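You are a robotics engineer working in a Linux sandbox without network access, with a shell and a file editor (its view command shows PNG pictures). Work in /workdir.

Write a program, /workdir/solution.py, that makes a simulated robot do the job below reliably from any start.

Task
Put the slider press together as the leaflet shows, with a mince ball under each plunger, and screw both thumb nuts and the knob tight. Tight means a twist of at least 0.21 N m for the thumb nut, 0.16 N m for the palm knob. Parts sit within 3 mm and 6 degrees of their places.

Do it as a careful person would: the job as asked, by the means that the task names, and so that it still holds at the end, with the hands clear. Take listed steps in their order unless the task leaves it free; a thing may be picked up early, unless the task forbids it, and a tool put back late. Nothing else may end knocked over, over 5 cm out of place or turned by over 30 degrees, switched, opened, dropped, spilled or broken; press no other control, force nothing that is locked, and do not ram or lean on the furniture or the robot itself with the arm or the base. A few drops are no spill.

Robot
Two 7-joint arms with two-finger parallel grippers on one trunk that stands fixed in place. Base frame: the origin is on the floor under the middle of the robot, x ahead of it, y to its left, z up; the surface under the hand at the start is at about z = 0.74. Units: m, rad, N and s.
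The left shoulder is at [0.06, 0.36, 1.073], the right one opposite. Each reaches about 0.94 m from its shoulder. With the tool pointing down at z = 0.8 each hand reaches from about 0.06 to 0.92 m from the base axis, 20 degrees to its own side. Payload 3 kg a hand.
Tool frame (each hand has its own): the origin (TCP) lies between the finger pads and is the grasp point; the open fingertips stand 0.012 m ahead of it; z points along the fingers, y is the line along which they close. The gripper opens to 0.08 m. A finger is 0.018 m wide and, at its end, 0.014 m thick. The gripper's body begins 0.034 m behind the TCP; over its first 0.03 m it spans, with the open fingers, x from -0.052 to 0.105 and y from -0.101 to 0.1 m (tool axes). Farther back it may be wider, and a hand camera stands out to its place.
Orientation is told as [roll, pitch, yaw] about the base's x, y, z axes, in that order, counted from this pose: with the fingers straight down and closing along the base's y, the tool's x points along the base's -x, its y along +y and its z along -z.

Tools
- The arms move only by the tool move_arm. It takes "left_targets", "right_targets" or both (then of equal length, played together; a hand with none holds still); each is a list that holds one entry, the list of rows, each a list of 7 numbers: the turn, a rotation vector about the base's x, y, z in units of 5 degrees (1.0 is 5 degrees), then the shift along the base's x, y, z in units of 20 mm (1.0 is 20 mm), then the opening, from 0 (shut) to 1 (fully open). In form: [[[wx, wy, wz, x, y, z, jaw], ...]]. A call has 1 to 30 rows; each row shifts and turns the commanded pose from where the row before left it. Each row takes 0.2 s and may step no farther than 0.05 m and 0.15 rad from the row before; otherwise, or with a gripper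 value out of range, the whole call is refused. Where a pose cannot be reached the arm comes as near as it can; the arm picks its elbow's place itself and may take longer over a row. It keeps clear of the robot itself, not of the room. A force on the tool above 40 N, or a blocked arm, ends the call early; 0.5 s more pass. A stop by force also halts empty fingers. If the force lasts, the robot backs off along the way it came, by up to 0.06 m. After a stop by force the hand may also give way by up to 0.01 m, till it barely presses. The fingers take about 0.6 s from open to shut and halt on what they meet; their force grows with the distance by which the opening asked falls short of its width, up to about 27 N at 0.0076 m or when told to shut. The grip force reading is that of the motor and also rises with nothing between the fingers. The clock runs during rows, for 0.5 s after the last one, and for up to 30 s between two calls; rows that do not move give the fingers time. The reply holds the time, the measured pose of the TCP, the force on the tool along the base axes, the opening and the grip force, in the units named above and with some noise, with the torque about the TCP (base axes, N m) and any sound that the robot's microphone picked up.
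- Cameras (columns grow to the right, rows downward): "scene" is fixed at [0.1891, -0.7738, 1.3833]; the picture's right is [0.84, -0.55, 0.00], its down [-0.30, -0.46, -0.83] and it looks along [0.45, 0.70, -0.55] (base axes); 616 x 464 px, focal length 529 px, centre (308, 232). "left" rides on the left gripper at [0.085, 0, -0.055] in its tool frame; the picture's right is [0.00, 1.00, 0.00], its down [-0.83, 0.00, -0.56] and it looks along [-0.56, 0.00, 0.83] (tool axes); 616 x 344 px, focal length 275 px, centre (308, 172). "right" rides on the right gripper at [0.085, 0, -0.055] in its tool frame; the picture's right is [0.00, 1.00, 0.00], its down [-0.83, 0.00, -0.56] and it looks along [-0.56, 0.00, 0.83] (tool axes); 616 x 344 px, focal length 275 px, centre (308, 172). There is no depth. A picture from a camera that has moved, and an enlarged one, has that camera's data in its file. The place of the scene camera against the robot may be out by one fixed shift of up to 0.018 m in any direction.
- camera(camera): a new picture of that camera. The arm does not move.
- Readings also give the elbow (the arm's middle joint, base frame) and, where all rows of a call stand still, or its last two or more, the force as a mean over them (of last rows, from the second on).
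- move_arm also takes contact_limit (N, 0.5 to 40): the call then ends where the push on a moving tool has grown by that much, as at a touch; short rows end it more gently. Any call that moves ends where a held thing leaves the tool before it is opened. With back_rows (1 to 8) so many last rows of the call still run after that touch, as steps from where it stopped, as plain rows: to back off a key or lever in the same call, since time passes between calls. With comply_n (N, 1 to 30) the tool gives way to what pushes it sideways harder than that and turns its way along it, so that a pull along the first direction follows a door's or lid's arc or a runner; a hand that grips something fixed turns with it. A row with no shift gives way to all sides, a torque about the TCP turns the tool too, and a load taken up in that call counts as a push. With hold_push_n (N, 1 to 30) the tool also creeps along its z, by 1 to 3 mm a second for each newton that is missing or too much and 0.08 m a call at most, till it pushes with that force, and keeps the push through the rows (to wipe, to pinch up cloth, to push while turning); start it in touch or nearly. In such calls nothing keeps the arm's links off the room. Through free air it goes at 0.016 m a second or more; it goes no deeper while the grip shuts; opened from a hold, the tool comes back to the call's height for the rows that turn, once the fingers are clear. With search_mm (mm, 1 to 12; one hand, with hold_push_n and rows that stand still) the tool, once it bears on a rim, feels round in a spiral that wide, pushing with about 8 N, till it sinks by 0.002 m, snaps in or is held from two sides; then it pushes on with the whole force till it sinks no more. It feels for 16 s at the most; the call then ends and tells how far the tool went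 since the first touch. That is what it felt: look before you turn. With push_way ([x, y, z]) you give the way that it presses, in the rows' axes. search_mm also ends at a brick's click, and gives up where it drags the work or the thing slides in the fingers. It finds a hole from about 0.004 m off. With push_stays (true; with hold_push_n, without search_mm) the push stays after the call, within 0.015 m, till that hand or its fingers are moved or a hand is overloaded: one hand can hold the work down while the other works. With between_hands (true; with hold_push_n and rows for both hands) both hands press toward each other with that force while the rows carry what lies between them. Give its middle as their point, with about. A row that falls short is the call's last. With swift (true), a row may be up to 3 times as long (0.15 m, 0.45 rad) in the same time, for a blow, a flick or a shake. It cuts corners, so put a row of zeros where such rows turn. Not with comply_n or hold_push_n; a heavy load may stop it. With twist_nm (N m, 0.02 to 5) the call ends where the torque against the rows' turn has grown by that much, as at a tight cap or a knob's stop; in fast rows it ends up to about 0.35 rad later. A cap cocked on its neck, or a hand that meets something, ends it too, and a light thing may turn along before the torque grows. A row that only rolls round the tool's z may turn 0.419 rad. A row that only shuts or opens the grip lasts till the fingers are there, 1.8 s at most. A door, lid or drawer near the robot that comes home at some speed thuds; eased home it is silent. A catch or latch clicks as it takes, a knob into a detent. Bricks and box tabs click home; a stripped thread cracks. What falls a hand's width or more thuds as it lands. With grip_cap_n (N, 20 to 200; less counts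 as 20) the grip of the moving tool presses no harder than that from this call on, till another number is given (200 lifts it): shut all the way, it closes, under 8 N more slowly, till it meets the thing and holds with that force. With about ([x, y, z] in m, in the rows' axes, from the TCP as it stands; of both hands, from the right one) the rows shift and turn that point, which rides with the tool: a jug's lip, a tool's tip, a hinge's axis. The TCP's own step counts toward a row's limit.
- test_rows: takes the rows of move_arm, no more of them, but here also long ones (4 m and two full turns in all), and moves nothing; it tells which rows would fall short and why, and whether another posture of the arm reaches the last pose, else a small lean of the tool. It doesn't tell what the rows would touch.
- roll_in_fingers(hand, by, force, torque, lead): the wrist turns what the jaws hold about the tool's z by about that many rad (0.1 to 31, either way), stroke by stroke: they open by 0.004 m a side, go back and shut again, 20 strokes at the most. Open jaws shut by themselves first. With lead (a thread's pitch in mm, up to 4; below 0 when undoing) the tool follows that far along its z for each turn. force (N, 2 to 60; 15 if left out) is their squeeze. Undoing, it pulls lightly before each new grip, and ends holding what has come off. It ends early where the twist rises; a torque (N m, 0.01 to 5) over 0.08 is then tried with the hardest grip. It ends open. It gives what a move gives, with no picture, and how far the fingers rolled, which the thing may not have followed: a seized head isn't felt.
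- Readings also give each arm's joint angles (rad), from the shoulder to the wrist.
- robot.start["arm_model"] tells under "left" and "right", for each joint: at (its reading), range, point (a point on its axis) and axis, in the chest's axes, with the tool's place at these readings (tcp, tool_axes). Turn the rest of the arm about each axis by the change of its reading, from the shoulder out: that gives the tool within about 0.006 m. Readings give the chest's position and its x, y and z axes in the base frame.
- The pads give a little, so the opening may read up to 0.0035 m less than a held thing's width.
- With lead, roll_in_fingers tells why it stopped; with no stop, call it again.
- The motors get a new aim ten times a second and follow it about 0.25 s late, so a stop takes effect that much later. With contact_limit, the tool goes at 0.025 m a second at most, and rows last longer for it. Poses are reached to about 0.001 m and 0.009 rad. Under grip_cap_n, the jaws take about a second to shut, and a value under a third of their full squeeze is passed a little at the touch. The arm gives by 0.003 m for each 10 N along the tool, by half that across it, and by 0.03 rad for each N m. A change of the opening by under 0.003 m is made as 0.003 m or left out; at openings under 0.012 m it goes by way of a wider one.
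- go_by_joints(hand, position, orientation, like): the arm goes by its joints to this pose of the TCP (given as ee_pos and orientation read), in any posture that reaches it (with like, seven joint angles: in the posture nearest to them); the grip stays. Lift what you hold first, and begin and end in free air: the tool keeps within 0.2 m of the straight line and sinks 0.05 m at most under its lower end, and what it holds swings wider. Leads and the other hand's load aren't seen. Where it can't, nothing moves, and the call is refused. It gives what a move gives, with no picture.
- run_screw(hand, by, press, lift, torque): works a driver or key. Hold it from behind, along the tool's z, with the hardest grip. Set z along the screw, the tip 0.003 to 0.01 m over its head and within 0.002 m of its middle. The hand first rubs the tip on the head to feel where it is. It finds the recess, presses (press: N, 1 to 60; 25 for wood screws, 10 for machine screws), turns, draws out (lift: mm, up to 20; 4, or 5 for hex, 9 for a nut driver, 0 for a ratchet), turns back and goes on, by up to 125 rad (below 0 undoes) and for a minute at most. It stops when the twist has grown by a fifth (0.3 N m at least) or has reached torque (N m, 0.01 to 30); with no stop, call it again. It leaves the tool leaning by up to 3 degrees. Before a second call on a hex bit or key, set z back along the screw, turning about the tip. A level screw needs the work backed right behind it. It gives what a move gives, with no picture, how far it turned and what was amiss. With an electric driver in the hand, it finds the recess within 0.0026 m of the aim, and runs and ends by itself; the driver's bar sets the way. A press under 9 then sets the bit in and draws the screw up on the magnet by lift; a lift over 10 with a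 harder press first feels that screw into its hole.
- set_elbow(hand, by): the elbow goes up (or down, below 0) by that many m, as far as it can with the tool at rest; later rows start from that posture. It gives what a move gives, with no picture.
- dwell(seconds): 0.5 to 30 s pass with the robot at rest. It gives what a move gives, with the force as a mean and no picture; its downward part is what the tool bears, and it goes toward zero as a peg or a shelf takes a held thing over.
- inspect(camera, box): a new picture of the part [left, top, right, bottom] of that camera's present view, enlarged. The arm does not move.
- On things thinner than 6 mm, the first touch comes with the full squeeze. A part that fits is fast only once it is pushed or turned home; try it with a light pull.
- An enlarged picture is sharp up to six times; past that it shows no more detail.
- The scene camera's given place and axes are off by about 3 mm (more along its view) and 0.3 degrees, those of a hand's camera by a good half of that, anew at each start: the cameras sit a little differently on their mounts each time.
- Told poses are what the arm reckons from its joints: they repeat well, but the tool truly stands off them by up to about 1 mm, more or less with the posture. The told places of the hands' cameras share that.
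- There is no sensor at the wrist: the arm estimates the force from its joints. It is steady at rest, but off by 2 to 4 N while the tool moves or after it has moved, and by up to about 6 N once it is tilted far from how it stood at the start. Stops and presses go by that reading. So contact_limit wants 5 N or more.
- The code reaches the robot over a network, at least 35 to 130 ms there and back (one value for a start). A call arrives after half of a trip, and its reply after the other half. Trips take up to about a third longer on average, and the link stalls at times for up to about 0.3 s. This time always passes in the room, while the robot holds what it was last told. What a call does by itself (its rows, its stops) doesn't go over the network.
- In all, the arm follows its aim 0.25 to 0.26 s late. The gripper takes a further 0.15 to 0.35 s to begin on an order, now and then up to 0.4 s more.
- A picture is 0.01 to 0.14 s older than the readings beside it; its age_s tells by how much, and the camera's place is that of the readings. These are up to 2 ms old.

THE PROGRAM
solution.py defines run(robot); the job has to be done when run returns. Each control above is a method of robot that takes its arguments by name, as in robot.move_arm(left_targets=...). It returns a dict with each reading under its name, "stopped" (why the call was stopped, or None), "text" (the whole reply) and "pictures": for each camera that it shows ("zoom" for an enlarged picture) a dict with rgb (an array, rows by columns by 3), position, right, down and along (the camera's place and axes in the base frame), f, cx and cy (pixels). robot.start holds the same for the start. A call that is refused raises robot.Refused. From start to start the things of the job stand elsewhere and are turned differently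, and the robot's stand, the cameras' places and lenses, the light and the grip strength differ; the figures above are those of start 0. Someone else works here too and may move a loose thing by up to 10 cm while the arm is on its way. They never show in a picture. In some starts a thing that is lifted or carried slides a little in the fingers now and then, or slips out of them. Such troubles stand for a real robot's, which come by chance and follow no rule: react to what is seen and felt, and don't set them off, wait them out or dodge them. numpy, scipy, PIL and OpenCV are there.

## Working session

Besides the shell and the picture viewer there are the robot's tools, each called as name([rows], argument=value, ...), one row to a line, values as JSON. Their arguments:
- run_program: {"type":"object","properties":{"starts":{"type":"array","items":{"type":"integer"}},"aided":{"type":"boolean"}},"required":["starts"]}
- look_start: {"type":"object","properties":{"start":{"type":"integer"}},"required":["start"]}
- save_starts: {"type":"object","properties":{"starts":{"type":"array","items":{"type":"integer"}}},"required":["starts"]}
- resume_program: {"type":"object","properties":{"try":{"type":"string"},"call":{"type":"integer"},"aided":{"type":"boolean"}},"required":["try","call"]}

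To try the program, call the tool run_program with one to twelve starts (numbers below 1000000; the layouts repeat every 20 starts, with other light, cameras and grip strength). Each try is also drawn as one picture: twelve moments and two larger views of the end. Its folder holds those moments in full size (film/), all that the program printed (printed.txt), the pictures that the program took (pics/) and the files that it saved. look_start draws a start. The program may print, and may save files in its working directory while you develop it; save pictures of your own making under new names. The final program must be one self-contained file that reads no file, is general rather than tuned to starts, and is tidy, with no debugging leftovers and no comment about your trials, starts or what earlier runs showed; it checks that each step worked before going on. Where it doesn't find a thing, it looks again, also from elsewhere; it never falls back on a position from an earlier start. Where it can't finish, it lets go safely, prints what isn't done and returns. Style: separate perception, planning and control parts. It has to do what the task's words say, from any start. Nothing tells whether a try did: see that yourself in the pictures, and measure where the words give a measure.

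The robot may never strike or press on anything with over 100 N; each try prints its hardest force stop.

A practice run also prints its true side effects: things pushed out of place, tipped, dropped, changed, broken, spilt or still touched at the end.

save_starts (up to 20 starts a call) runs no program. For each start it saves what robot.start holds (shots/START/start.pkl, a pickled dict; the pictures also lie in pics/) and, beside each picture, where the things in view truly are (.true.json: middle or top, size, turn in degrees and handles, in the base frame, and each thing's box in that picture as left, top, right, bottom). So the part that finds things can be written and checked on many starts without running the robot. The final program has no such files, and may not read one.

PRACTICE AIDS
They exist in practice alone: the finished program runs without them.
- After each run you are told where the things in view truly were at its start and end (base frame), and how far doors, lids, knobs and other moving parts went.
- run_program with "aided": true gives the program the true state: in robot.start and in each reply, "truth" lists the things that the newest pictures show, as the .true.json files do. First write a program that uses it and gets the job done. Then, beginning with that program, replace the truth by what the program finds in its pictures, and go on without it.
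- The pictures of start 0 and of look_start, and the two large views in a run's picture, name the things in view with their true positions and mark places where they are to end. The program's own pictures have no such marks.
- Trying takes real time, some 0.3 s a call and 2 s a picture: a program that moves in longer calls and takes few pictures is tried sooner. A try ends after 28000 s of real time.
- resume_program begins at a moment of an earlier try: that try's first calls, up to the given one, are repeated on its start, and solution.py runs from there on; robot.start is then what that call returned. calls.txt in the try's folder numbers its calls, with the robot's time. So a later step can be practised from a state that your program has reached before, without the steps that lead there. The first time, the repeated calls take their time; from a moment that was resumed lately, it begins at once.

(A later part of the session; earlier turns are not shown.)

```bash
cd /workdir; cat src/80_handling.py src/90_job.py
```

```text
# ======================================================================================
# Control: taking a part, putting it down and fitting it
# ======================================================================================

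BALL_OPENING = 0.038
THREADS = {NUT: (1.25, 0.32), KNOB: (1.25, 0.25)}  # pitch in mm, and the twist to stop at


class Handler:
    """Handles parts with one hand at a time, and keeps the scene up to date with that."""

    def __init__(self, arms, scene):
        self.arms, self.scene = arms, scene

    def planner(self):
        return Planner(self.scene, [arm.reach for arm in self.arms])

    def travel(self, arm, goal, opening=None):
        """Sends the other hand to rest, and this one over everything to the goal."""
        obstacles = Obstacles(self.scene)
        for other in self.arms:
            if other is not arm and distance(other.tool, other.reach.rest) > 0.02:
                other.move(*route(other.reach, obstacles, other.tool, other.reach.rest, other.gap, other.load))
                other.keep_elbow_up()
        corners = route(arm.reach, obstacles, arm.tool, goal, max(arm.gap, opening or 0), arm.load)
        if not arm.can_follow(corners):
            arm.reach.failed.append(goal)
            raise Mishap(f"the {arm.hand} arm cannot follow its way")
        if opening:
            arm.want_opening(opening)
        arm.move(*corners)
        arm.keep_elbow_up()

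    def look_from(self, arm, spots, *clouds, opening=None, margin=0.012):
        """Close pictures of the clouds from the tool's poses, lifted as far as they need be."""
        obstacles, gap = Obstacles(self.scene), opening or arm.gap

        def is_clear(tool):
            room = arm.load and obstacles.load_clearance(arm.load.carried(tool))
            return min(obstacles.hand_clearance(arm.reach, tool, gap), 1 if room is None else room) > 0.008

        spots = [spot for spot in spots if arm.reach.slack(spot) > 0] or spots[:1]
        rise = next((rise for rise in np.arange(0, 0.16, 0.01)
                     if len(spots) == 1 or all(is_clear(spot.raised(rise)) for spot in spots)), 0.16)
        self.travel(arm, spots[0].raised(rise), opening)
        views = []
        for spot in spots:
            if views:
                arm.move(spot.raised(rise), step=0.025)
            views += [arm.close_up(points, margin) for points in clouds]
        return [view.behind(arm.load.carried(view.tool)) if arm.load else view for view in views]

    def refit(self, thing, views, grasp, reach, spins=1):
        """Measures a thing anew; returns the grasp moved along with it."""
        around = self.scene.neighbours(thing)
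        lift = (0.2 if thing.kind is BALL else 1.2) * MM
        fit = fit_part([view.among(around) for view in views], thing, reach, lift, spins)
        if fit.support < (0.25 if thing.kind is BALL else 0.4):
            raise Mishap(f"the {thing.kind.name} is not where it was")
        motion, thing.pose = motion_between(thing.kind, thing.pose, fit.pose), fit.pose
        return motion @ grasp

    def take(self, way):
        """Takes the thing and lifts it a little; returns the arm."""
        arm, thing, kind = self.arms[HANDS.index(way.reach.hand)], way.thing, way.thing.kind
        thing.pose = way.pose
        top = max(thing.cloud()[:, 2].max(), way.grasp.p[2])
        hover = way.grasp.at_height(top + 0.05)
        spots = either_side(hover, 0.03) if kind is SPRING else [hover]
        views = self.look_from(arm, spots, thing.cloud(), opening=opening_to_take(kind), margin=0.015)
        grasp = self.refit(thing, views, way.grasp, 8 * MM, spins=12)
        arm.move(grasp.at_height(arm.tool.p[2]), grasp.at_height(top + 0.02), step=0.02)
        if arm.feel_down(grasp.p[2]) > 3 * MM:
            raise Mishap(f"the fingers met something beside the {kind.name}")
        grasp = self.refit(thing, views + [arm.close_up(thing.cloud())], grasp, 4 * MM)
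        if distance(arm.tool, grasp, 0.02) > 1.3 * MM:
            arm.line_up(grasp, drop=0, tries=1)
        self.grip(arm, thing)
        arm.move(arm.tool.raised(0.02), step=0.01)
        return arm

    def grip(self, arm, thing):
        kind = thing.kind
        arm.set_fingers(BALL_OPENING if kind is BALL else 0.0)
        if not -(2.3 if kind is BALL else 4) * MM < arm.gap - kind.width < 3 * MM:
            arm.set_fingers(opening_to_take(kind))
            raise Mishap(f"the fingers did not close on the {kind.name}")
        view = arm.close_up(thing.cloud())
        grip = view.tool.inverse() @ thing.pose
        grip = grip.shifted([0, -grip.apply(kind.height / 2 * UP)[1], 0]) if kind is BALL else fit_held(
            view, kind, grip, may_have_slid=False).pose
        arm.load = Load(kind, grip, arm.gap, fit_held(view, kind, grip, may_have_slid=False))
        self.scene.loose = self.scene.without(thing).loose

    def watch_load(self, arm):
        """Checks that the part is still in the fingers, and follows it where it has slid."""
        load = arm.load
        for _ in range(3):
            if not arm.holds_load():
                raise Mishap(f"the {load.kind.name} slipped out of the fingers")
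            if not load.follow(arm.close_up(load.carried(arm.tool).cloud(), margin=0.01)):
                return

    def let_go(self, arm):
        """Opens the fingers and lifts them off the part; returns the part as it was left."""
        thing = arm.load.carried(arm.tool)
        arm.set_fingers(opening_to_leave(thing.kind))
        arm.load = None
        arm.move(arm.tool.at_height(max(thing.cloud()[:, 2].max(), arm.tool.p[2]) + 0.035), step=0.015)
        return thing

    def put_down(self, arm, pose):
        """Leaves the part on the table."""
        load = arm.load
        stance = pose and self.planner().stance(arm.reach, load.kind, load.grip, pose)[0]
        if stance is None:
            raise Mishap(f"there is no room to put the {load.kind.name} down")
        pose = stance @ load.grip
        self.travel(arm, stance.raised(0.025))
        self.watch_load(arm)
        arm.move(load.tool_for(pose.raised(0.015)), step=0.01)
        if arm.feel_down(load.tool_for(pose).p[2] - (0 if load.kind is BALL else 2.5 * MM), step=0.003) > 6 * MM:
            arm.move(stance.raised(0.04), step=0.015)
            raise Mishap(f"something is in the way of the {load.kind.name}")
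        thing = self.let_go(arm)
        self.scene.loose.append(thing)
        self.refit(thing, [arm.close_up(thing.cloud(), margin=0.015)], stance, 8 * MM, spins=12)

    def locate(self, arm, place, tool):
        """Measures from close by what the part has to be lined up with."""
        scene, wide = self.scene, place.mouth < 0.1
        body, extent = landmark(place, scene.base)
        spots = [tool.raised(0.04), tool] if wide else either_side(tool, 0.035)
        own = {BALL: RING, PLUNGER: RING, KNOB: BAR}.get(place.kind)
        around = [thing for thing in scene.fitted()
                  if thing.kind is not own or np.linalg.norm((thing.pose.p - place.pose(scene.base).p)[:2]) > 0.02]
        views = self.look_from(arm, spots, extent, margin=0.008)
        fit = fit_landmark([view.among(around) for view in views], body, scene.base)
        if fit.support < 0.35:
            raise Mishap(f"the place for the {place.kind.name} is not where it was")
        scene.base = fit.pose

    def locate_posts(self, arm):
        """Measures the base by the tops of both posts; returns the pictures."""
        scene = self.scene
        across = scene.base.yaw + np.pi / 2
        middle = Pose(scene.base.apply((BASE.height + 0.075) * UP), tool_axes(wrap(across, np.pi)))
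        tops = [scene.base.apply(box_corners(np.array([[x - 0.02, -0.02, 0.125], [x + 0.02, 0.02, BASE.height]])))
                for x in (-POST_X, POST_X)]
        views = self.look_from(arm, either_side(middle, 0.05), *tops, margin=0.004)
        fit = fit_landmark([view.among(scene.fitted()) for view in views], POSTS, scene.base)
        if fit.support < 0.35:
            raise Mishap("the posts are not where they were")
        scene.base = fit.pose
        return views

    def settle_bushes(self, places):
        """Moves the bar round a little till both bushes have dropped into its holes.

        A bush that is pushed while it stands on a hole's edge tilts and wedges.
        """
        scene, bar = self.scene, next(thing for thing in self.scene.fitted() if thing.kind is BAR)
        way = max(self.planner().supposing(done=[p for p in scene.done if p.kind is not BAR]).ways_to_take(bar),
                  key=lambda way: way.merit - lean_of(way.grasp), default=None)
        if way is None:
            raise Mishap("no hand reaches the press bar")
        arm, grip = self.arms[HANDS.index(way.reach.hand)], way.grip
        for radius in np.array([1.2, 1.6, 2.0, 2.4, 0]) * MM:
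            views = self.locate_posts(arm)
            if all(bush_is_home(views, place, scene.base) for place in places):
                return
            bar.pose = fit_part([view.among([Thing(BASE, scene.base)]) for view in views], bar, 5 * MM).pose
            if radius:
                grasp = bar.pose @ grip.inverse()
                self.travel(arm, grasp.raised(0.05), opening_to_take(BAR))
                arm.line_up(grasp, drop=0, arm_length=POST_X)
                arm.set_fingers(0.0)
                home = (scene.base.at_height(bar.pose.p[2] + 0.5 * MM) @ grip.inverse())
                arm.stir(home, radius)
                arm.set_fingers(opening_to_take(BAR))
                arm.move(arm.tool.raised(0.05), step=0.015)
        raise Mishap("a guide bush does not drop into the bar")

    def insert(self, arm, place):
        """Brings the part to its place and lowers it till it is home."""
        scene, load, kind = self.scene, arm.load, place.kind
        end = place.pose(scene.base, place.release_height(load.grip))
        stance, _ = self.planner().stance(arm.reach, kind, load.grip, end)
        if stance is None:
            raise Mishap(f"there is no room to fit the {kind.name}")
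        spin = (scene.base.inverse() @ stance @ load.grip).yaw

        def tool_at(height, nudge=(0, 0)):
            return load.tool_for(place.pose(scene.base, height, spin).shifted([*nudge, 0]))

        for attempt, nudge in enumerate(np.array([(0, 0), (0, 0), (1, 0), (-1, 0), (0, 1), (0, -1)]) * 1.2 * MM):
            if kind is BAR:
                self.travel(arm, tool_at(place.mouth + 0.017))
            elif attempt < 2:
                self.locate(arm, place, tool_at(place.mouth + 0.022))
            self.watch_load(arm)
            arm.line_up(tool_at(place.mouth + 0.003, nudge))
            if kind is BAR and arm.feel_down(tool_at(place.stop + 0.018).p[2]) < 2.5 * MM:
                arm.line_up(tool_at(place.stop + 0.002), arm_length=POST_X)
            if arm.feel_down(tool_at(place.release_height(load.grip)).p[2]) < 2.5 * MM:
                return
            arm.move(arm.tool.at_height(tool_at(place.mouth + 0.017).p[2]), step=0.01)
        raise Mishap(f"the {kind.name} does not go into its place")

    def screw_tight(self, arm, place):
        """Turns the nut or knob that stands on its thread till it is tight."""
        kind = place.kind
        pitch, twist = THREADS[kind]
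        foot = arm.load.carried(arm.tool).pose.p[2]
        centred = Pose(place.pose(self.scene.base).p, tool_axes(tool_yaw(arm.tool))).at_height(foot + kind.hold)
        if distance(arm.tool, centred, 0.02) > 1.2 * MM:
            arm.set_fingers(opening_to_leave(kind))
            arm.line_up(centred, drop=0)
        why = None
        for _ in range(6):
            why = why or arm.roll(31, twist, pitch)
        arm.load.grip = arm.tool.inverse() @ place.pose(self.scene.base)
        if "torque asked for" not in str(why):
            self.let_go(arm)
            raise Mishap(f"the {kind.name} did not come tight: {why}")

    def seated(self, arm, place, thing):
        """Whether a picture shows the part in its place; the thing's pose is brought up to date."""
        scene, kind = self.scene, place.kind
        if kind is BUSH:
            return True
        thing.pose = place.pose(scene.base, spin=(scene.base.inverse() @ thing.pose).yaw)
        view = arm.close_up(thing.cloud(), margin=0.008).among(scene.neighbours(thing))
        if kind is BALL:
            if not shows_mince(view, thing.pose.apply(kind.height * UP)):
                raise Mishap("no ball shows in the ring")
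            return True
        fit = fit_part([view], thing, 5 * MM, spins=12, tilt=3 * DEG)
        if fit.support < 0.35:
            raise Mishap(f"the {kind.name} does not show in its place")
        middle, thing.pose = thing.middle, fit.pose
        return np.linalg.norm(thing.middle - middle) < 3 * MM and thing.pose.tilt < 5 * DEG

    def fit(self, way, place):
        arm = self.arms[HANDS.index(way.reach.hand)]
        if place.kind is BAR:
            self.locate_posts(arm)
        self.take(way)
        self.insert(arm, place)
        if place.kind in THREADS:
            self.screw_tight(arm, place)
        thing = self.let_go(arm)
        self.seated(arm, place, thing)
        self.scene.done.append(place)
        if place.kind is BUSH and len(bushes := [p for p in self.scene.done if p.kind is BUSH]) == 2:
            self.settle_bushes(bushes)


# ======================================================================================
# The job
# ======================================================================================

class Job:
    MOST_MOVES, MOST_MISHAPS_IN_A_ROW = 90, 5

    def __init__(self, robot):
        link = Link(robot)
        self.arms = [Arm(link, hand) for hand in HANDS]
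        self.steps, self.done = leaflet_steps(), []
        self.handler, self.surveys = None, 0

    def steps_left(self):
        return [left for step in self.steps if (left := [place for place in step if place not in self.done])]

    def free_hands(self):
        """Puts down what a hand still holds, and takes both hands up out of the way."""
        for arm in self.arms:
            if arm.load and not arm.holds_load():
                arm.set_fingers(opening_to_take(arm.load.kind))
                arm.load = None
            if arm.load:
                arm.move(arm.tool.raised(0.02), step=0.01)
                self.handler.put_down(arm, self.handler.planner().spot_for(arm.reach, arm.load, arm.tool))
            if distance(arm.tool, arm.reach.rest) > 0.02 and self.handler:
                arm.move(*route(arm.reach, Obstacles(self.handler.scene), arm.tool, arm.reach.rest, arm.gap))

    def take_stock(self):
        self.free_hands()
        for arm in self.arms:
            arm.want_opening(FULL_OPENING)
        self.surveys += 1
        room = self.handler and self.handler.scene.room
        self.handler = Handler(self.arms, survey(self.arms, room, self.done, self.surveys - 1, room and self.handler.scene.base))

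    def advance(self):
        """Fits the next part, or moves one so that the work can go on."""
        handler, steps = self.handler, self.steps_left()
        planner, kind = handler.planner(), steps[0][0].kind
        if not any(thing.kind is kind for thing in handler.scene.loose):
            raise Mishap(f"no {kind.name} was found")
        move = planner.next_rescue(steps)
        if not move and (fitting := planner.next_fitting(steps[0])):
            handler.fit(*fitting)
        elif move := move or planner.next_detour(steps[0]):
            way, pose = move
            handler.put_down(handler.take(way), pose)
        else:
            raise Mishap(f"no hand can bring a {kind.name} to its place")

    def work(self):
        mishaps, in_doubt = 0, True
        for _ in range(self.MOST_MOVES):
            if not self.steps_left() or mishaps >= self.MOST_MISHAPS_IN_A_ROW:
                return
            try:
                if in_doubt:
                    self.take_stock()
                filled, in_doubt = len(self.done), False
                self.advance()
                mishaps *= len(self.done) == filled
            except Mishap as mishap:
                print(f"Looking again: {mishap}.")
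                mishaps, in_doubt = mishaps + 1, True


def run(robot):
    job = Job(robot)
    job.work()
    try:
        job.free_hands()
    except Mishap as mishap:
        print(f"The hands are not at rest: {mishap}.")
    missing = [f"{len(step)} x {step[0].kind.name}" for step in job.steps_left()]
    print("Not fitted: " + ", ".join(missing) if missing else "The press is put together.")
```

```bash
cd /workdir; cat dev/ev.sh dev/tr.sh; dev/ev.sh 016 60; wc -l runs/016_start0/trace.txt
```

```text
#!/bin/bash
# events of all starts of a run
for d in /workdir/runs/$1_start*; do echo "== $(basename $d)"; grep -E "left the tool|SLID|thud|MISHAP|ASTRAY|TAKE|PUTDOWN|SHORT|passed its limit|Traceback" $d/trace.txt | sed 's/stopped in //; s/  */ /g; s/F \[[^]]*\] Tz[-0-9.]* //' | cut -c1-${3:-150} | awk '/TAKE/{t=$0;next}{if(t!=""){print t;t=""} print}' | head -${2:-14}; done
#!/bin/bash
# usage: tr.sh RUN from to  : trace lines between call numbers
awk -F'[][ ]' -v a=$2 -v b=$3 '$2>=a && $2<=b' /workdir/runs/$1/trace.txt | sed 's/stopped in //; s/  */ /g' | cut -c1-${4:-170}
== 016_start0
[42 589] TAKE bush right [ 469.1 -262.3 740. ] yaw7 lean0
[145 727] MISHAP a guide bush does not drop into the bar
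[167 754] TAKE nut left [371.3 92.4 740. ] yaw-38 lean0
[225 811] MISHAP the thumb nut does not go into its place
[226 812] PUTDOWN nut [530. 110. 740.]
[257 847] TAKE nut left [529.8 108.1 740. ] yaw-82 lean0
[303 895] SLID [ 1.3 -0.2 16.5] tilt5.1
[308 900] MISHAP the thumb nut does not go into its place
[309 901] PUTDOWN nut [530. 110. 740.]
[340 938] TAKE nut left [530.8 107. 740. ] yaw-45 lean15
[388 1169] ASTRAY nut [-2.2 -1.1 3.1] tilt1.8 true-[-1.2 2.4 1.6] tilt0
[388 1169] TAKE nut right [378.5 25.5 740. ] yaw52 lean0
[437 1385] ASTRAY nut [ 1. -1.9 2.6] tilt1.4 true-[0. 0.8 1.5] tilt0
[437 1385] TAKE knob right [ 414. -235.4 740. ] yaw22 lean0
[461 1408] SLID [-2.5 0.3 33.2] tilt2.9
305 runs/016_start0/trace.txt
```

```bash
cd /workdir; cat src/58_measuring.py src/70_control.py
```

```text
# ======================================================================================
# Perception: what is known of the table, of the press and of a part in the fingers
# ======================================================================================

@dataclass
class Scene:
    """The base's pose, the things that stand about, and the places that are filled."""
    room: Room
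    base: Pose
    props: list
    loose: list
    done: list

    def fitted(self):
        return [Thing(place.kind, place.pose(self.base)) for place in self.done]

    def things(self):
        return [Thing(BASE, self.base)] + self.props + self.loose + self.fitted()

    def neighbours(self, thing):
        """What may hide the thing from a camera close by."""
        return [other for other in self.things() if other is not thing
                and (not other.kind.round or np.linalg.norm(other.middle - thing.middle) < 0.17)]

    def without(self, thing):
        return replace(self, loose=[other for other in self.loose if other is not thing])


def press_with(places):
    """The base and the parts on it as one thing, but for the springs, whose spin is not known."""
    members = [(shape, offset + [place.x, 0, place.foot]) for place in places if place.kind is not SPRING
               for shape, offset in place.kind.body.members]
    return replace(BASE, body=Body(BASE.body.members + members))


def motion_between(kind, before, after):
    """The motion that takes a part from one pose to another, without a round part's spin."""
    R = shortest_turn(before.axis, after.axis) if kind.round else after.R @ before.R.T
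    return Pose(after.p - R @ before.p, R)


@dataclass
class Load:
    """A part in the fingers: its pose in the tool's frame, and how the camera saw it there."""
    kind: Kind
    grip: Pose
    gap: float
    seen: Fit = None

    def carried(self, tool):
        return Thing(self.kind, tool @ self.grip)

    def tool_for(self, pose):
        return pose @ self.grip.inverse()

    def follow(self, view):
        """Takes over a slide that the picture shows; tells whether there was one."""
        fit = fit_held(view, self.kind, self.seen.pose, may_have_slid=False)
        shift = distance(motion_between(self.kind, self.seen.pose, fit.pose) @ self.grip, self.grip, 0.02)
        if shift < (3 if self.kind is BALL else 0.7) * MM and fit.support > 0.75 * self.seen.support:
            return False
        fit = fit_held(view, self.kind, self.seen.pose)
        self.grip, self.seen = motion_between(self.kind, self.seen.pose, fit.pose) @ self.grip, fit
        return True


def fit_held(view, kind, grip, may_have_slid=True):
    """The fit of a held part, with its pose in the tool's frame.

    One picture tells the part's distance and pitch less well, so they are only fitted for a slide.
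    """
    tool = view.tool
    pose = tool @ grip
    sight = unit(Thing(kind, pose).middle - view.eye)
    across = tool.R[:, 1]
    free = [([*np.cross(across, sight), 0, 0, 0], 0.05), ([*across, 0, 0, 0], 0.05),
            (turning(tool.R[:, 0], tool.p, pose), 1 * DEG)]
    if may_have_slid:
        free += [([*sight, 0, 0, 0], 3 * MM), (turning(across, tool.p, pose), 5 * DEG)]
    if kind is SPRING:
        free.append((turning(pose.axis, pose.p, pose), 0.3))
    if kind is BAR:
        free.append((turning(tool.axis, tool.p, pose), 1 * DEG))
    fit = fit_body([view], kind.body, pose, *zip(*free), reach=(5 if may_have_slid else 2.5) * MM)
    return replace(fit, pose=tool.inverse() @ fit.pose)


def landmark(place, base):
    """What a part is lined up with: its shapes on the base, and the corners of what to look at."""
    if place.kind in (DISC, RING):
        body, extent = BASE.body, [[-50, -50, 16], [50, 50, 20]]
    elif place.kind in (BALL, PLUNGER):
        body, extent = RING.body.shifted([place.x, 0, BASE_TOP]), [[-30, -30, 50], [30, 30, 84]]
    elif place.kind is KNOB:
        body, extent = BAR.body.shifted([0, 0, BAR_FOOT]), [[-25, -20, 125], [25, 20, 142]]
    else:
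        body, extent = alone(POST).shifted([place.x, 0, BASE_TOP]), [[-15, -15, 110], [15, 15, 155]]
    return body, base.apply(box_corners(np.array(extent) * MM) + [place.x, 0, 0])


def fit_landmark(views, body, base):
    """Where the base would stand, going by these shapes on it alone."""
    twists = np.eye(6)[[0, 1, 2, 5] if np.ptp(body.cloud[:, 0]) > 2 * POST_X else [0, 1, 2]]
    return fit_body(views, body, base, twists, [0.05, 0.05, 0.5 * MM, 2 * DEG][:len(twists)], 6 * MM)


def bush_is_home(views, place, base):
    """Whether the bush lies in the bar's hole, rather than standing on its edge."""
    fits = [fit_part(views, Thing(BUSH, place.pose(base, place.foot + rise)), 3 * MM, lift=3 * MM)
            for rise in np.array([0, 4, 8, 12]) * MM]
    fit = max(fits, key=lambda fit: fit.support)
    return fit.support > 0.35 and base.local(fit.pose.p)[2] < place.foot + 2 * MM


def shows_mince(view, point):
    """Whether the picture has the colour of mince round the point."""
    pixel, depth = view.project(point)
    half = int(5 * MM * view.f / depth)
    u, v = np.round(pixel).astype(int)
    patch = view.rgb[max(v - half, 0):v + half + 1, max(u - half, 0):u + half + 1].reshape(-1, 3).astype(float)
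    return len(patch) > 0 and np.mean(patch[:, 0] > 1.3 * patch[:, 2] + 4) > 0.6


# ======================================================================================
# Control: one arm, its fingers and its camera
# ======================================================================================

class Mishap(Exception):
    """A step went otherwise than planned; the job takes stock and goes on."""


class Link:
    """The robot, with its newest readings."""
    MOST_ROWS = 30

    def __init__(self, robot):
        self.robot, self.readings = robot, robot.start

    def call(self, name, **arguments):
        try:
            reply = getattr(self.robot, name)(**arguments)
        except self.robot.Refused as refusal:
            raise Mishap(f"{name} was refused: {refusal}") from refusal
        if any(f"{hand}_ee_pos" in reply for hand in HANDS):
            self.readings = {**self.readings, **reply}
        return reply

    def play(self, rows_by_hand, **options):
        """Runs equally long lists of rows; returns why they were stopped, or None."""
        for first in range(0, max(map(len, rows_by_hand.values())), self.MOST_ROWS):
            targets = {f"{hand}_targets": [rows[first:first + self.MOST_ROWS]] for hand, rows in rows_by_hand.items()}
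            stopped = self.call("move_arm", **targets, **options).get("stopped")
            if stopped:
                return stopped
        return None


class Arm:
    """Poses of the tool are those that its camera tells, since parts are measured by that camera.

    The joints' reckoning differs from that by an offset that changes slowly with the posture.
    """

    def __init__(self, link, hand):
        self.link, self.hand, self.reach = link, hand, Reach(hand)
        self.jaw, self.load = 1.0, None
        self.offset, self.correction, self.calibrated = Pose(), Pose(), False
        self.aim = self.reckoned
        picture = link.robot.start["pictures"][hand]
        self.mount = self.reckoned.inverse() @ camera_pose(picture)
        if np.linalg.norm(self.mount.p - CAMERA_PLACE) < 5 * MM:
            self.mount.p = CAMERA_PLACE
        self.focal, self.size = picture["f"], np.array(picture["rgb"].shape[1::-1])

    def reading(self, name):
        return self.link.readings[f"{self.hand}_{name}"]

    @property
    def reckoned(self):
        axes = Rotation.from_euler("xyz", self.reading("orientation")).as_matrix()
        return Pose(self.reading("ee_pos"), axes @ TOOL_DOWN)

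    @property
    def tool(self):
        return self.reckoned @ self.offset

    @property
    def gap(self):
        return self.reading("finger_gap")

    def holds_load(self):
        return abs(self.gap - self.load.gap) < (1.4 if self.load.kind is BALL else 5) * MM

    def rows_through(self, corners, step, pauses=True):
        """move_arm's rows from the commanded pose through the tool's poses, and where they end."""
        poses = [self.aim]
        for corner in corners:
            corner = corner @ self.offset.inverse()
            if len(poses) == 1 or distance(poses[-1], corner) > 0.1 * MM:
                pause = poses[-1:] if pauses and len(poses) > 1 else []
                poses += pause + between(self.reach, poses[-1], corner, step)
        rows = [[*(rotvec_of(b.R @ a.R.T) / (5 * DEG)).tolist(), *((b.p - a.p) / 0.02).tolist(), self.jaw]
                for a, b in zip(poses, poses[1:])]
        return rows, poses[-1]

    def arrived(self, end, stopped):
        """Notes the commanded pose after a call; tells whether the arm got there."""
        there = not stopped and distance(self.reckoned, end) < 6 * MM
        self.aim = end if there else self.reckoned
        return there

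    def run(self, corners, step, pauses=True, **options):
        rows, end = self.rows_through(corners, step, pauses)
        return self.arrived(end, self.link.play({self.hand: rows}, **options))

    def move(self, *corners, step=0.036):
        if not self.run(corners, step):
            raise Mishap(f"the {self.hand} arm did not get where it was sent")

    def feel_down(self, z, step=0.005):
        """Lowers the tool slowly to this height or till it touches; returns how far above it is."""
        self.run([(self.aim @ self.offset).raised(z - self.tool.p[2])], step, contact_limit=6)
        return self.tool.p[2] - z

    def line_up(self, pose, drop=0.002, arm_length=0.0, tries=4):
        """Comes onto the upright line through the pose more exactly than one move does.

        Each try makes up for half of the last one's miss, and goes a little lower to keep the
        joints moving. A miss in yaw counts as the way of a point arm_length out.
        """
        self.move(pose.raised((tries + 2) * drop), pose.raised(tries * drop), step=0.015)
        for _ in range(tries):
            aside, turned = (pose.p - self.tool.p)[:2], wrap(tool_yaw(pose) - tool_yaw(self.tool))
            if np.hypot(np.linalg.norm(aside), arm_length * turned) < 0.5 * MM:
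                break
            step = np.array([*aside / 2, -drop, 0, 0, turned / 2 * (arm_length > 0)])
            self.move((self.aim @ self.offset).twisted(step), step=0.015)

    def stir(self, middle, radius):
        """Goes once round the pose at this distance, slowly, and ends on it."""
        angles = np.arange(0, 2.3 * np.pi, 0.5)
        ring = [middle.shifted(radius * heading(angle)) for angle in angles]
        self.run([middle, *ring, middle], 0.001, pauses=False)

    def can_follow(self, corners):
        rows, _ = self.rows_through(corners, 0.15)
        return "every row is in reach" in self.link.call("test_rows", **{f"{self.hand}_targets": [rows]})["text"]

    def want_opening(self, opening):
        """The fingers go to this opening during the next move."""
        self.jaw = min(opening / FULL_OPENING, 1.0)

    def set_fingers(self, opening):
        self.want_opening(opening)
        self.arrived(self.aim, self.link.play({self.hand: [[0.0] * 6 + [self.jaw]]}))

    def roll(self, by, torque, lead):
        """Screws in what lies between the fingers; returns why it stopped, or None."""
        reply = self.link.call("roll_in_fingers", hand=self.hand, by=by, force=15, torque=torque, lead=lead)
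        self.aim = self.reckoned
        self.want_opening(self.gap)
        return reply.get("stopped")

    def keep_elbow_up(self):
        """An elbow that has swung outwards could meet the wall."""
        outwards = self.reach.side * np.cross(UP, heading(self.reach.bearing(self.reach.wrist(self.tool))))
        if (np.array(self.reading("elbow")) - self.reach.shoulder) @ outwards > 0.035:
            self.link.call("set_elbow", hand=self.hand, by=0.2)
            self.aim = self.reckoned

    def _view(self, picture):
        view = View(picture, self.hand, self.mount, self.gap, self.correction)
        self.offset = self.reckoned.inverse() @ view.tool
        return view

    def glance(self):
        return self._view(self.link.call("camera", camera=self.hand)["pictures"][self.hand])

    def close_up(self, points, margin=0.006):
        """An enlarged picture that takes in the points."""
        local = (self.tool @ self.mount).local(points)
        depths = np.maximum(local[:, 2:], 0.02)
        pixels = np.clip(self.size / 2 + self.focal * local[:, :2] / depths, 0, self.size)
        extent = np.ptp(pixels, axis=0) + 2 * self.focal * margin / depths.mean()
        box = self.size * np.clip(np.max(extent / self.size), 1 / 6, 1)
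        corner = np.clip((pixels.min(0) + pixels.max(0) - box) / 2, 0, self.size - box)
        if box[0] > 0.9 * self.size[0]:
            return self.glance()
        reply = self.link.call("inspect", camera=self.hand, box=[int(v) for v in (*corner, *(corner + box))])
        return self._view(reply["pictures"]["zoom"])

    def aimed_at(self, point, length, axes):
        """The tool's pose with these axes at which the camera looks at the point from that far."""
        return Pose(point - axes @ (self.mount.p + length * self.mount.axis), axes)


def move_both(arms, poses):
    """Moves both arms at once, each straight to its pose."""
    ways = [arm.rows_through([pose], 0.04) for arm, pose in zip(arms, poses)]
    count = max(len(rows) for rows, _ in ways)
    stopped = arms[0].link.play({arm.hand: rows + [[0.0] * 6 + [arm.jaw]] * (count - len(rows))
                                 for arm, (rows, _) in zip(arms, ways)})
    for arm, (_, end) in zip(arms, ways):
        arm.arrived(end, stopped)
        arm.keep_elbow_up()
    if stopped:
        raise Mishap(f"the arms were stopped: {stopped}")
```

```bash
cd /workdir; dev/tr.sh 016_start0 70 235 190; cat runs/016_start0/printed.txt
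```

```text
[73 625] fit#12 mark sup0.69 n181 d [-0.4 -1.7 0.3] rot [-0. 0. -0.3]
[73 625] fit#13 part bush sup0.37 n485 d [ 0.6 -1.2 -0.7] rot [0. 0. 0.]
[73 625] fit#14 part bush sup0.56 n440 d [-0.3 0.2 -3.7] rot [0. 0. 0.]
[73 625] fit#15 part bush sup0.70 n430 d [-0.1 -0.1 -0.8] rot [0. 0. 0.]
[73 625] fit#16 part bush sup0.69 n430 d [ 0.3 -0.5 2.6] rot [0. 0. 0.]
[73 625] fit#17 part bar sup0.59 n559 d [-0.7 -1.6 0.2] rot [-0. 0. -0.5]
[75 629] elbow out [ 294. 254.1 1274. ] 0.073
[76 630] set_ l [586.1 -92.4 180.3] F [-0.3 -0.8 1.1] Tz-0.14 gap49.9 gf0 
[78 633] lineup 2 [-0.1 -0.3 -0. ] [0.2 0.2 0.1] yaw-89
[79 635] move l [584.2 -91.2 128.8] F [-4.5 2. 0.8] Tz-0.17 gap35.8 gf27 
[81 641] move l [584.3 -91. 128.8] F [ 0.9 -0.5 0. ] Tz-0.15 gap49.9 gf0 
[89 648] fit#18 mark sup0.67 n174 d [-0.2 0.1 -0.2] rot [-0. 0. 0.1]
[89 648] fit#19 part bush sup0.37 n453 d [-0.7 -0.6 0.1] rot [0. 0. 0.]
[89 648] fit#20 part bush sup0.55 n390 d [-1.5 0.7 -3.2] rot [0. 0. 0.]
[89 648] fit#21 part bush sup0.71 n385 d [-0.7 -0.1 -1.1] rot [0. 0. 0.]
[89 648] fit#22 part bush sup0.72 n380 d [-0.1 -0.8 1.6] rot [0. 0. 0.]
[89 648] fit#23 part bar sup0.62 n541 d [-1.1 0.1 0.1] rot [-0. 0. 0.]
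[91 652] elbow out [ 286.9 244. 1277.9] 0.061
[92 654] set_ l [586.7 -91.6 178.6] F [ 0. -1.8 -0.9] Tz-0.11 gap49.9 gf0 
[95 657] lineup 3 [ 0. -0.5 0.2] [ 0.1 -0.2 -0. ] yaw-89
[96 658] move l [584. -91.1 128.1] F [-2.9 -1.5 0.5] Tz-0.10 gap35.8 gf27 
[98 664] move l [584.1 -91. 128.3] F [ 1.2 -1.1 -0.1] Tz-0.15 gap49.9 gf0 
[106 671] fit#24 mark sup0.67 n174 d [-0.1 -0.1 0.1] rot [-0. 0. -0.]
[106 671] fit#25 part bush sup0.37 n471 d [-0.4 -0.5 0.1] rot [0. 0. 0.]
[106 671] fit#26 part bush sup0.54 n422 d [-1.3 0.5 -3.4] rot [0. 0. 0.]
[106 671] fit#27 part bush sup0.74 n412 d [-0.6 -0.2 -1.1] rot [0. 0. 0.]
[106 671] fit#28 part bush sup0.73 n399 d [ 0.2 -1. 1.3] rot [0. 0. 0.]
[106 671] fit#29 part bar sup0.63 n538 d [ 0.1 -0.1 -0.1] rot [-0. 0. -0.]
[108 676] elbow out [ 277. 233.2 1282. ] 0.045
[109 677] set_ l [587.3 -88.7 178.9] F [-0.4 -2.2 -0.5] Tz-0.19 gap49.9 gf0 
[114 681] lineup 5 [-0.5 -0.3 -0.5] [-0.1 -0.1 -0.3] yaw-89
[115 683] move l [584.1 -90.8 128.5] F [-6.8 -0.3 1.3] Tz-0.16 gap35.8 gf27 
[117 689] move l [585.3 -90.1 129.2] F [ 0.6 -1.5 0.2] Tz-0.23 gap49.9 gf0 
[125 696] fit#30 mark sup0.69 n174 d [0.1 0.1 0. ] rot [ 0. -0. 0.]
[125 696] fit#31 part bush sup0.37 n462 d [-0.4 -0.6 0.3] rot [0. 0. 0.]
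[125 696] fit#32 part bush sup0.57 n416 d [-1.4 0.5 -3. ] rot [0. 0. 0.]
[125 696] fit#33 part bush sup0.66 n403 d [-0.8 -0.2 -0.4] rot [0. 0. 0.]
[125 696] fit#34 part bush sup0.70 n388 d [-0. -0.9 1.8] rot [0. 0. 0.]
[125 696] fit#35 part bar sup0.61 n547 d [-0.1 -0.2 0.3] rot [ 0. -0. 0.]
[127 701] elbow out [ 277.8 234.9 1282.1] 0.048
[128 702] set_ l [586.4 -90.7 178.2] F [ 0.4 -1.7 -0.1] Tz-0.30 gap49.9 gf0 
[133 707] lineup 5 [-0.1 1.1 0.4] [ 0.1 0. -0. ] yaw-89
[134 708] move l [584.2 -89.6 129.2] F [-5.1 2. 1. ] Tz-0.12 gap35.8 gf27 
[137 720] move l [584.2 -89.4 130.3] F [-0.2 -0.2 0.5] Tz0.00 gap49.9 gf0 
[145 727] fit#36 mark sup0.68 n183 d [-0.3 0.2 0.1] rot [-0. 0. 0.1]
[145 727] fit#37 part bush sup0.36 n465 d [-0.5 -0.1 0.4] rot [0. 0. 0.]
[145 727] fit#38 part bush sup0.61 n420 d [-0.8 0.3 -4.3] rot [0. 0. 0.]
[145 727] fit#39 part bush sup0.66 n410 d [-0.4 -0.2 -1.2] rot [0. 0. 0.]
[145 727] fit#40 part bush sup0.73 n394 d [ 0.1 -0.7 1.5] rot [0. 0. 0.]
[145 727] fit#41 part bar sup0.58 n556 d [-0.4 0.3 0.1] rot [-0. 0. 0.]
[145 727] MISHAP a guide bush does not drop into the bar
[153 740] elbow out [ -33.1 469.9 1366. ] 0.112
[154 742] set_ l [396.9 344.6 350.6] F [-0.6 -2. -0.6] Tz-0.10 gap80.0 gf0 
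[166 753] elbow out [ -71.9 -355. 1372. ] 0.049
[167 754] set_ r [ 380.4 -500.9 359.2] F [-0.1 0.7 0.1] Tz-0.02 gap80.0 gf0 
[167 754] SURVEY base [582.8 -89.3 738.4] -89.5 missing {} []
[167 754] TAKE nut left [371.3 92.4 740. ] yaw-38 lean0
[170 761] fit#42 part nut sup0.80 n268 d [ 2.9 0.1 -1.5] rot [0. 0. 0.]
[172 764] move l [368.2 95.4 18.2] F [ 1.2 -1.4 -0.1] Tz-0.26 gap44.8 gf0 
[172 764] feel short0.4 drift [ 0.3 -0.1 -19.5]
[173 764] fit#43 part nut sup0.72 n537 d [-0.7 0.2 1.2] rot [0. 0. 0.]
[175 766] lineup 2 [-0.4 -0.1 0.6] [-0.1 0.2 0. ] yaw-38
[176 767] move l [368.7 96.1 17.3] F [ 1.1 -2.2 0. ] Tz-0.22 gap31.0 gf27 
[177 767] fit#44 held nut sup0.78 n164 d [ 0.1 -0.6 0.1] rot [0.2 0. 0. ]
[177 767] fit#45 held nut sup0.79 n165 d [-0. -0. -0.] rot [0.1 0. 0. ]
[178 769] INSERT nut -0.135
[183 773] fit#46 mark sup0.69 n168 d [-1.2 -0.9 0.2] rot [0. 0. 0.]
[184 773] fit#47 held nut sup0.81 n166 d [0. 0. 0.] rot [-0. -0. -0.]
[188 777] lineup 4 [ 0.4 -0.2 2.8] [-0.3 -0.1 0.1] yaw-29
[189 778] move l [582.3 46.8 171.9] F [ 0.1 -1.1 -0.7] Tz0.02 gap31.0 gf27 row 3 (left hand): TOUCH
[189 778] feel short11.3 drift [ 0. -0. -3.5]
[195 782] fit#48 mark sup0.72 n166 d [ 0.3 -0. -0.3] rot [0. 0. 0.]
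[196 782] fit#49 held nut sup0.75 n167 d [-0. 0. -0.] rot [0.2 0. 0. ]
[201 787] lineup 5 [-0.2 0.2 -0.2] [0.1 0.3 0.2] yaw-29
[202 789] move l [580.6 47.5 165. ] F [ 0.9 -1.5 -0.3] Tz-0.14 gap31.0 gf27 row 3 (left hand): TOUCH
[202 789] feel short3.8 drift [-0.2 0.2 -8. ]
[204 790] fit#50 held nut sup0.72 n166 d [ 0.2 -0. 0.2] rot [ 0. -0. 0.]
[209 795] lineup 5 [-0.7 -0.2 -0.1] [ 0.2 -0.1 -0.1] yaw-29
[210 796] move l [582. 47. 170.9] F [ 0.6 0.1 -0.4] Tz-0.14 gap31.0 gf26 row 3 (left hand): TOUCH
[210 796] feel short9.6 drift [ 0.2 0.3 -2.3]
[212 797] fit#51 held nut sup0.66 n166 d [0.1 0.2 0.1] rot [-0.5 -0. -0. ]
[213 798] lineup 1 [ 0.2 -0.2 8.2] [ 0.2 -0.1 -0.1] yaw-29
[214 800] move l [580.7 46.9 164.5] F [-0.2 -1.5 -0.1] Tz-0.19 gap31.0 gf27 row 5 (left hand): TOUCH
[214 800] feel short3.1 drift [ 0.6 0.4 -17.1]
[216 802] fit#52 held nut sup0.65 n166 d [0.1 0.2 0.2] rot [-0.5 -0. 0. ]
[218 804] lineup 2 [0.1 0.1 6.2] [-0.2 0.1 -0.1] yaw-29
[219 805] move l [579.9 47.7 169.7] F [-3.1 -0.8 -1.9] Tz-0.34 gap31.0 gf27 row 4 (left hand): TOUCH
[219 805] feel short8.5 drift [-1.7 -0.4 -9.7]
[221 806] fit#53 held nut sup0.77 n165 d [0.2 0. 0.3] rot [-0. -0. -0.]
[223 808] lineup 2 [0.1 0.2 6.5] [-0.1 -0.3 0.4] yaw-29
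[224 810] move l [582. 45.4 172.3] F [ 0.5 -0.9 -0.7] Tz0.03 gap31.0 gf27 row 4 (left hand): TOUCH
[224 810] feel short10.9 drift [ 0.4 -0.1 -7.6]
[225 811] MISHAP the thumb nut does not go into its place
[226 812] PUTDOWN nut [530. 110. 740.]
[228 816] elbow out [ 271.9 288. 1310. ] 0.036
[229 817] set_ l [531.1 111.1 41.9] F [ 0.4 -1.3 0.1] Tz-0.15 gap31.0 gf27 
[230 817] fit#54 held nut sup0.81 n165 d [0.3 0. 0.4] rot [-0.1 0. 0. ]
[232 820] move l [530.2 112.7 17. ] F [ 1.6 -2. 0.6] Tz-0.05 gap31.0 gf27 row 6 (left hand): TOUCH
[232 820] feel short2.8 drift [ 0.7 0.4 -15. ]
[233 822] move l [530.2 112.7 17. ] F [ 1.8 -2.1 0.2] Tz-0.06 gap39.0 gf0 
[235 823] fit#55 part nut sup0.83 n272 d [ 1.4 -0.3 -1.5] rot [0. 0. 0.]
Looking again: a guide bush does not drop into the bar.
Looking again: the thumb nut does not go into its place.
Looking again: the thumb nut does not go into its place.
The press is put together.
```

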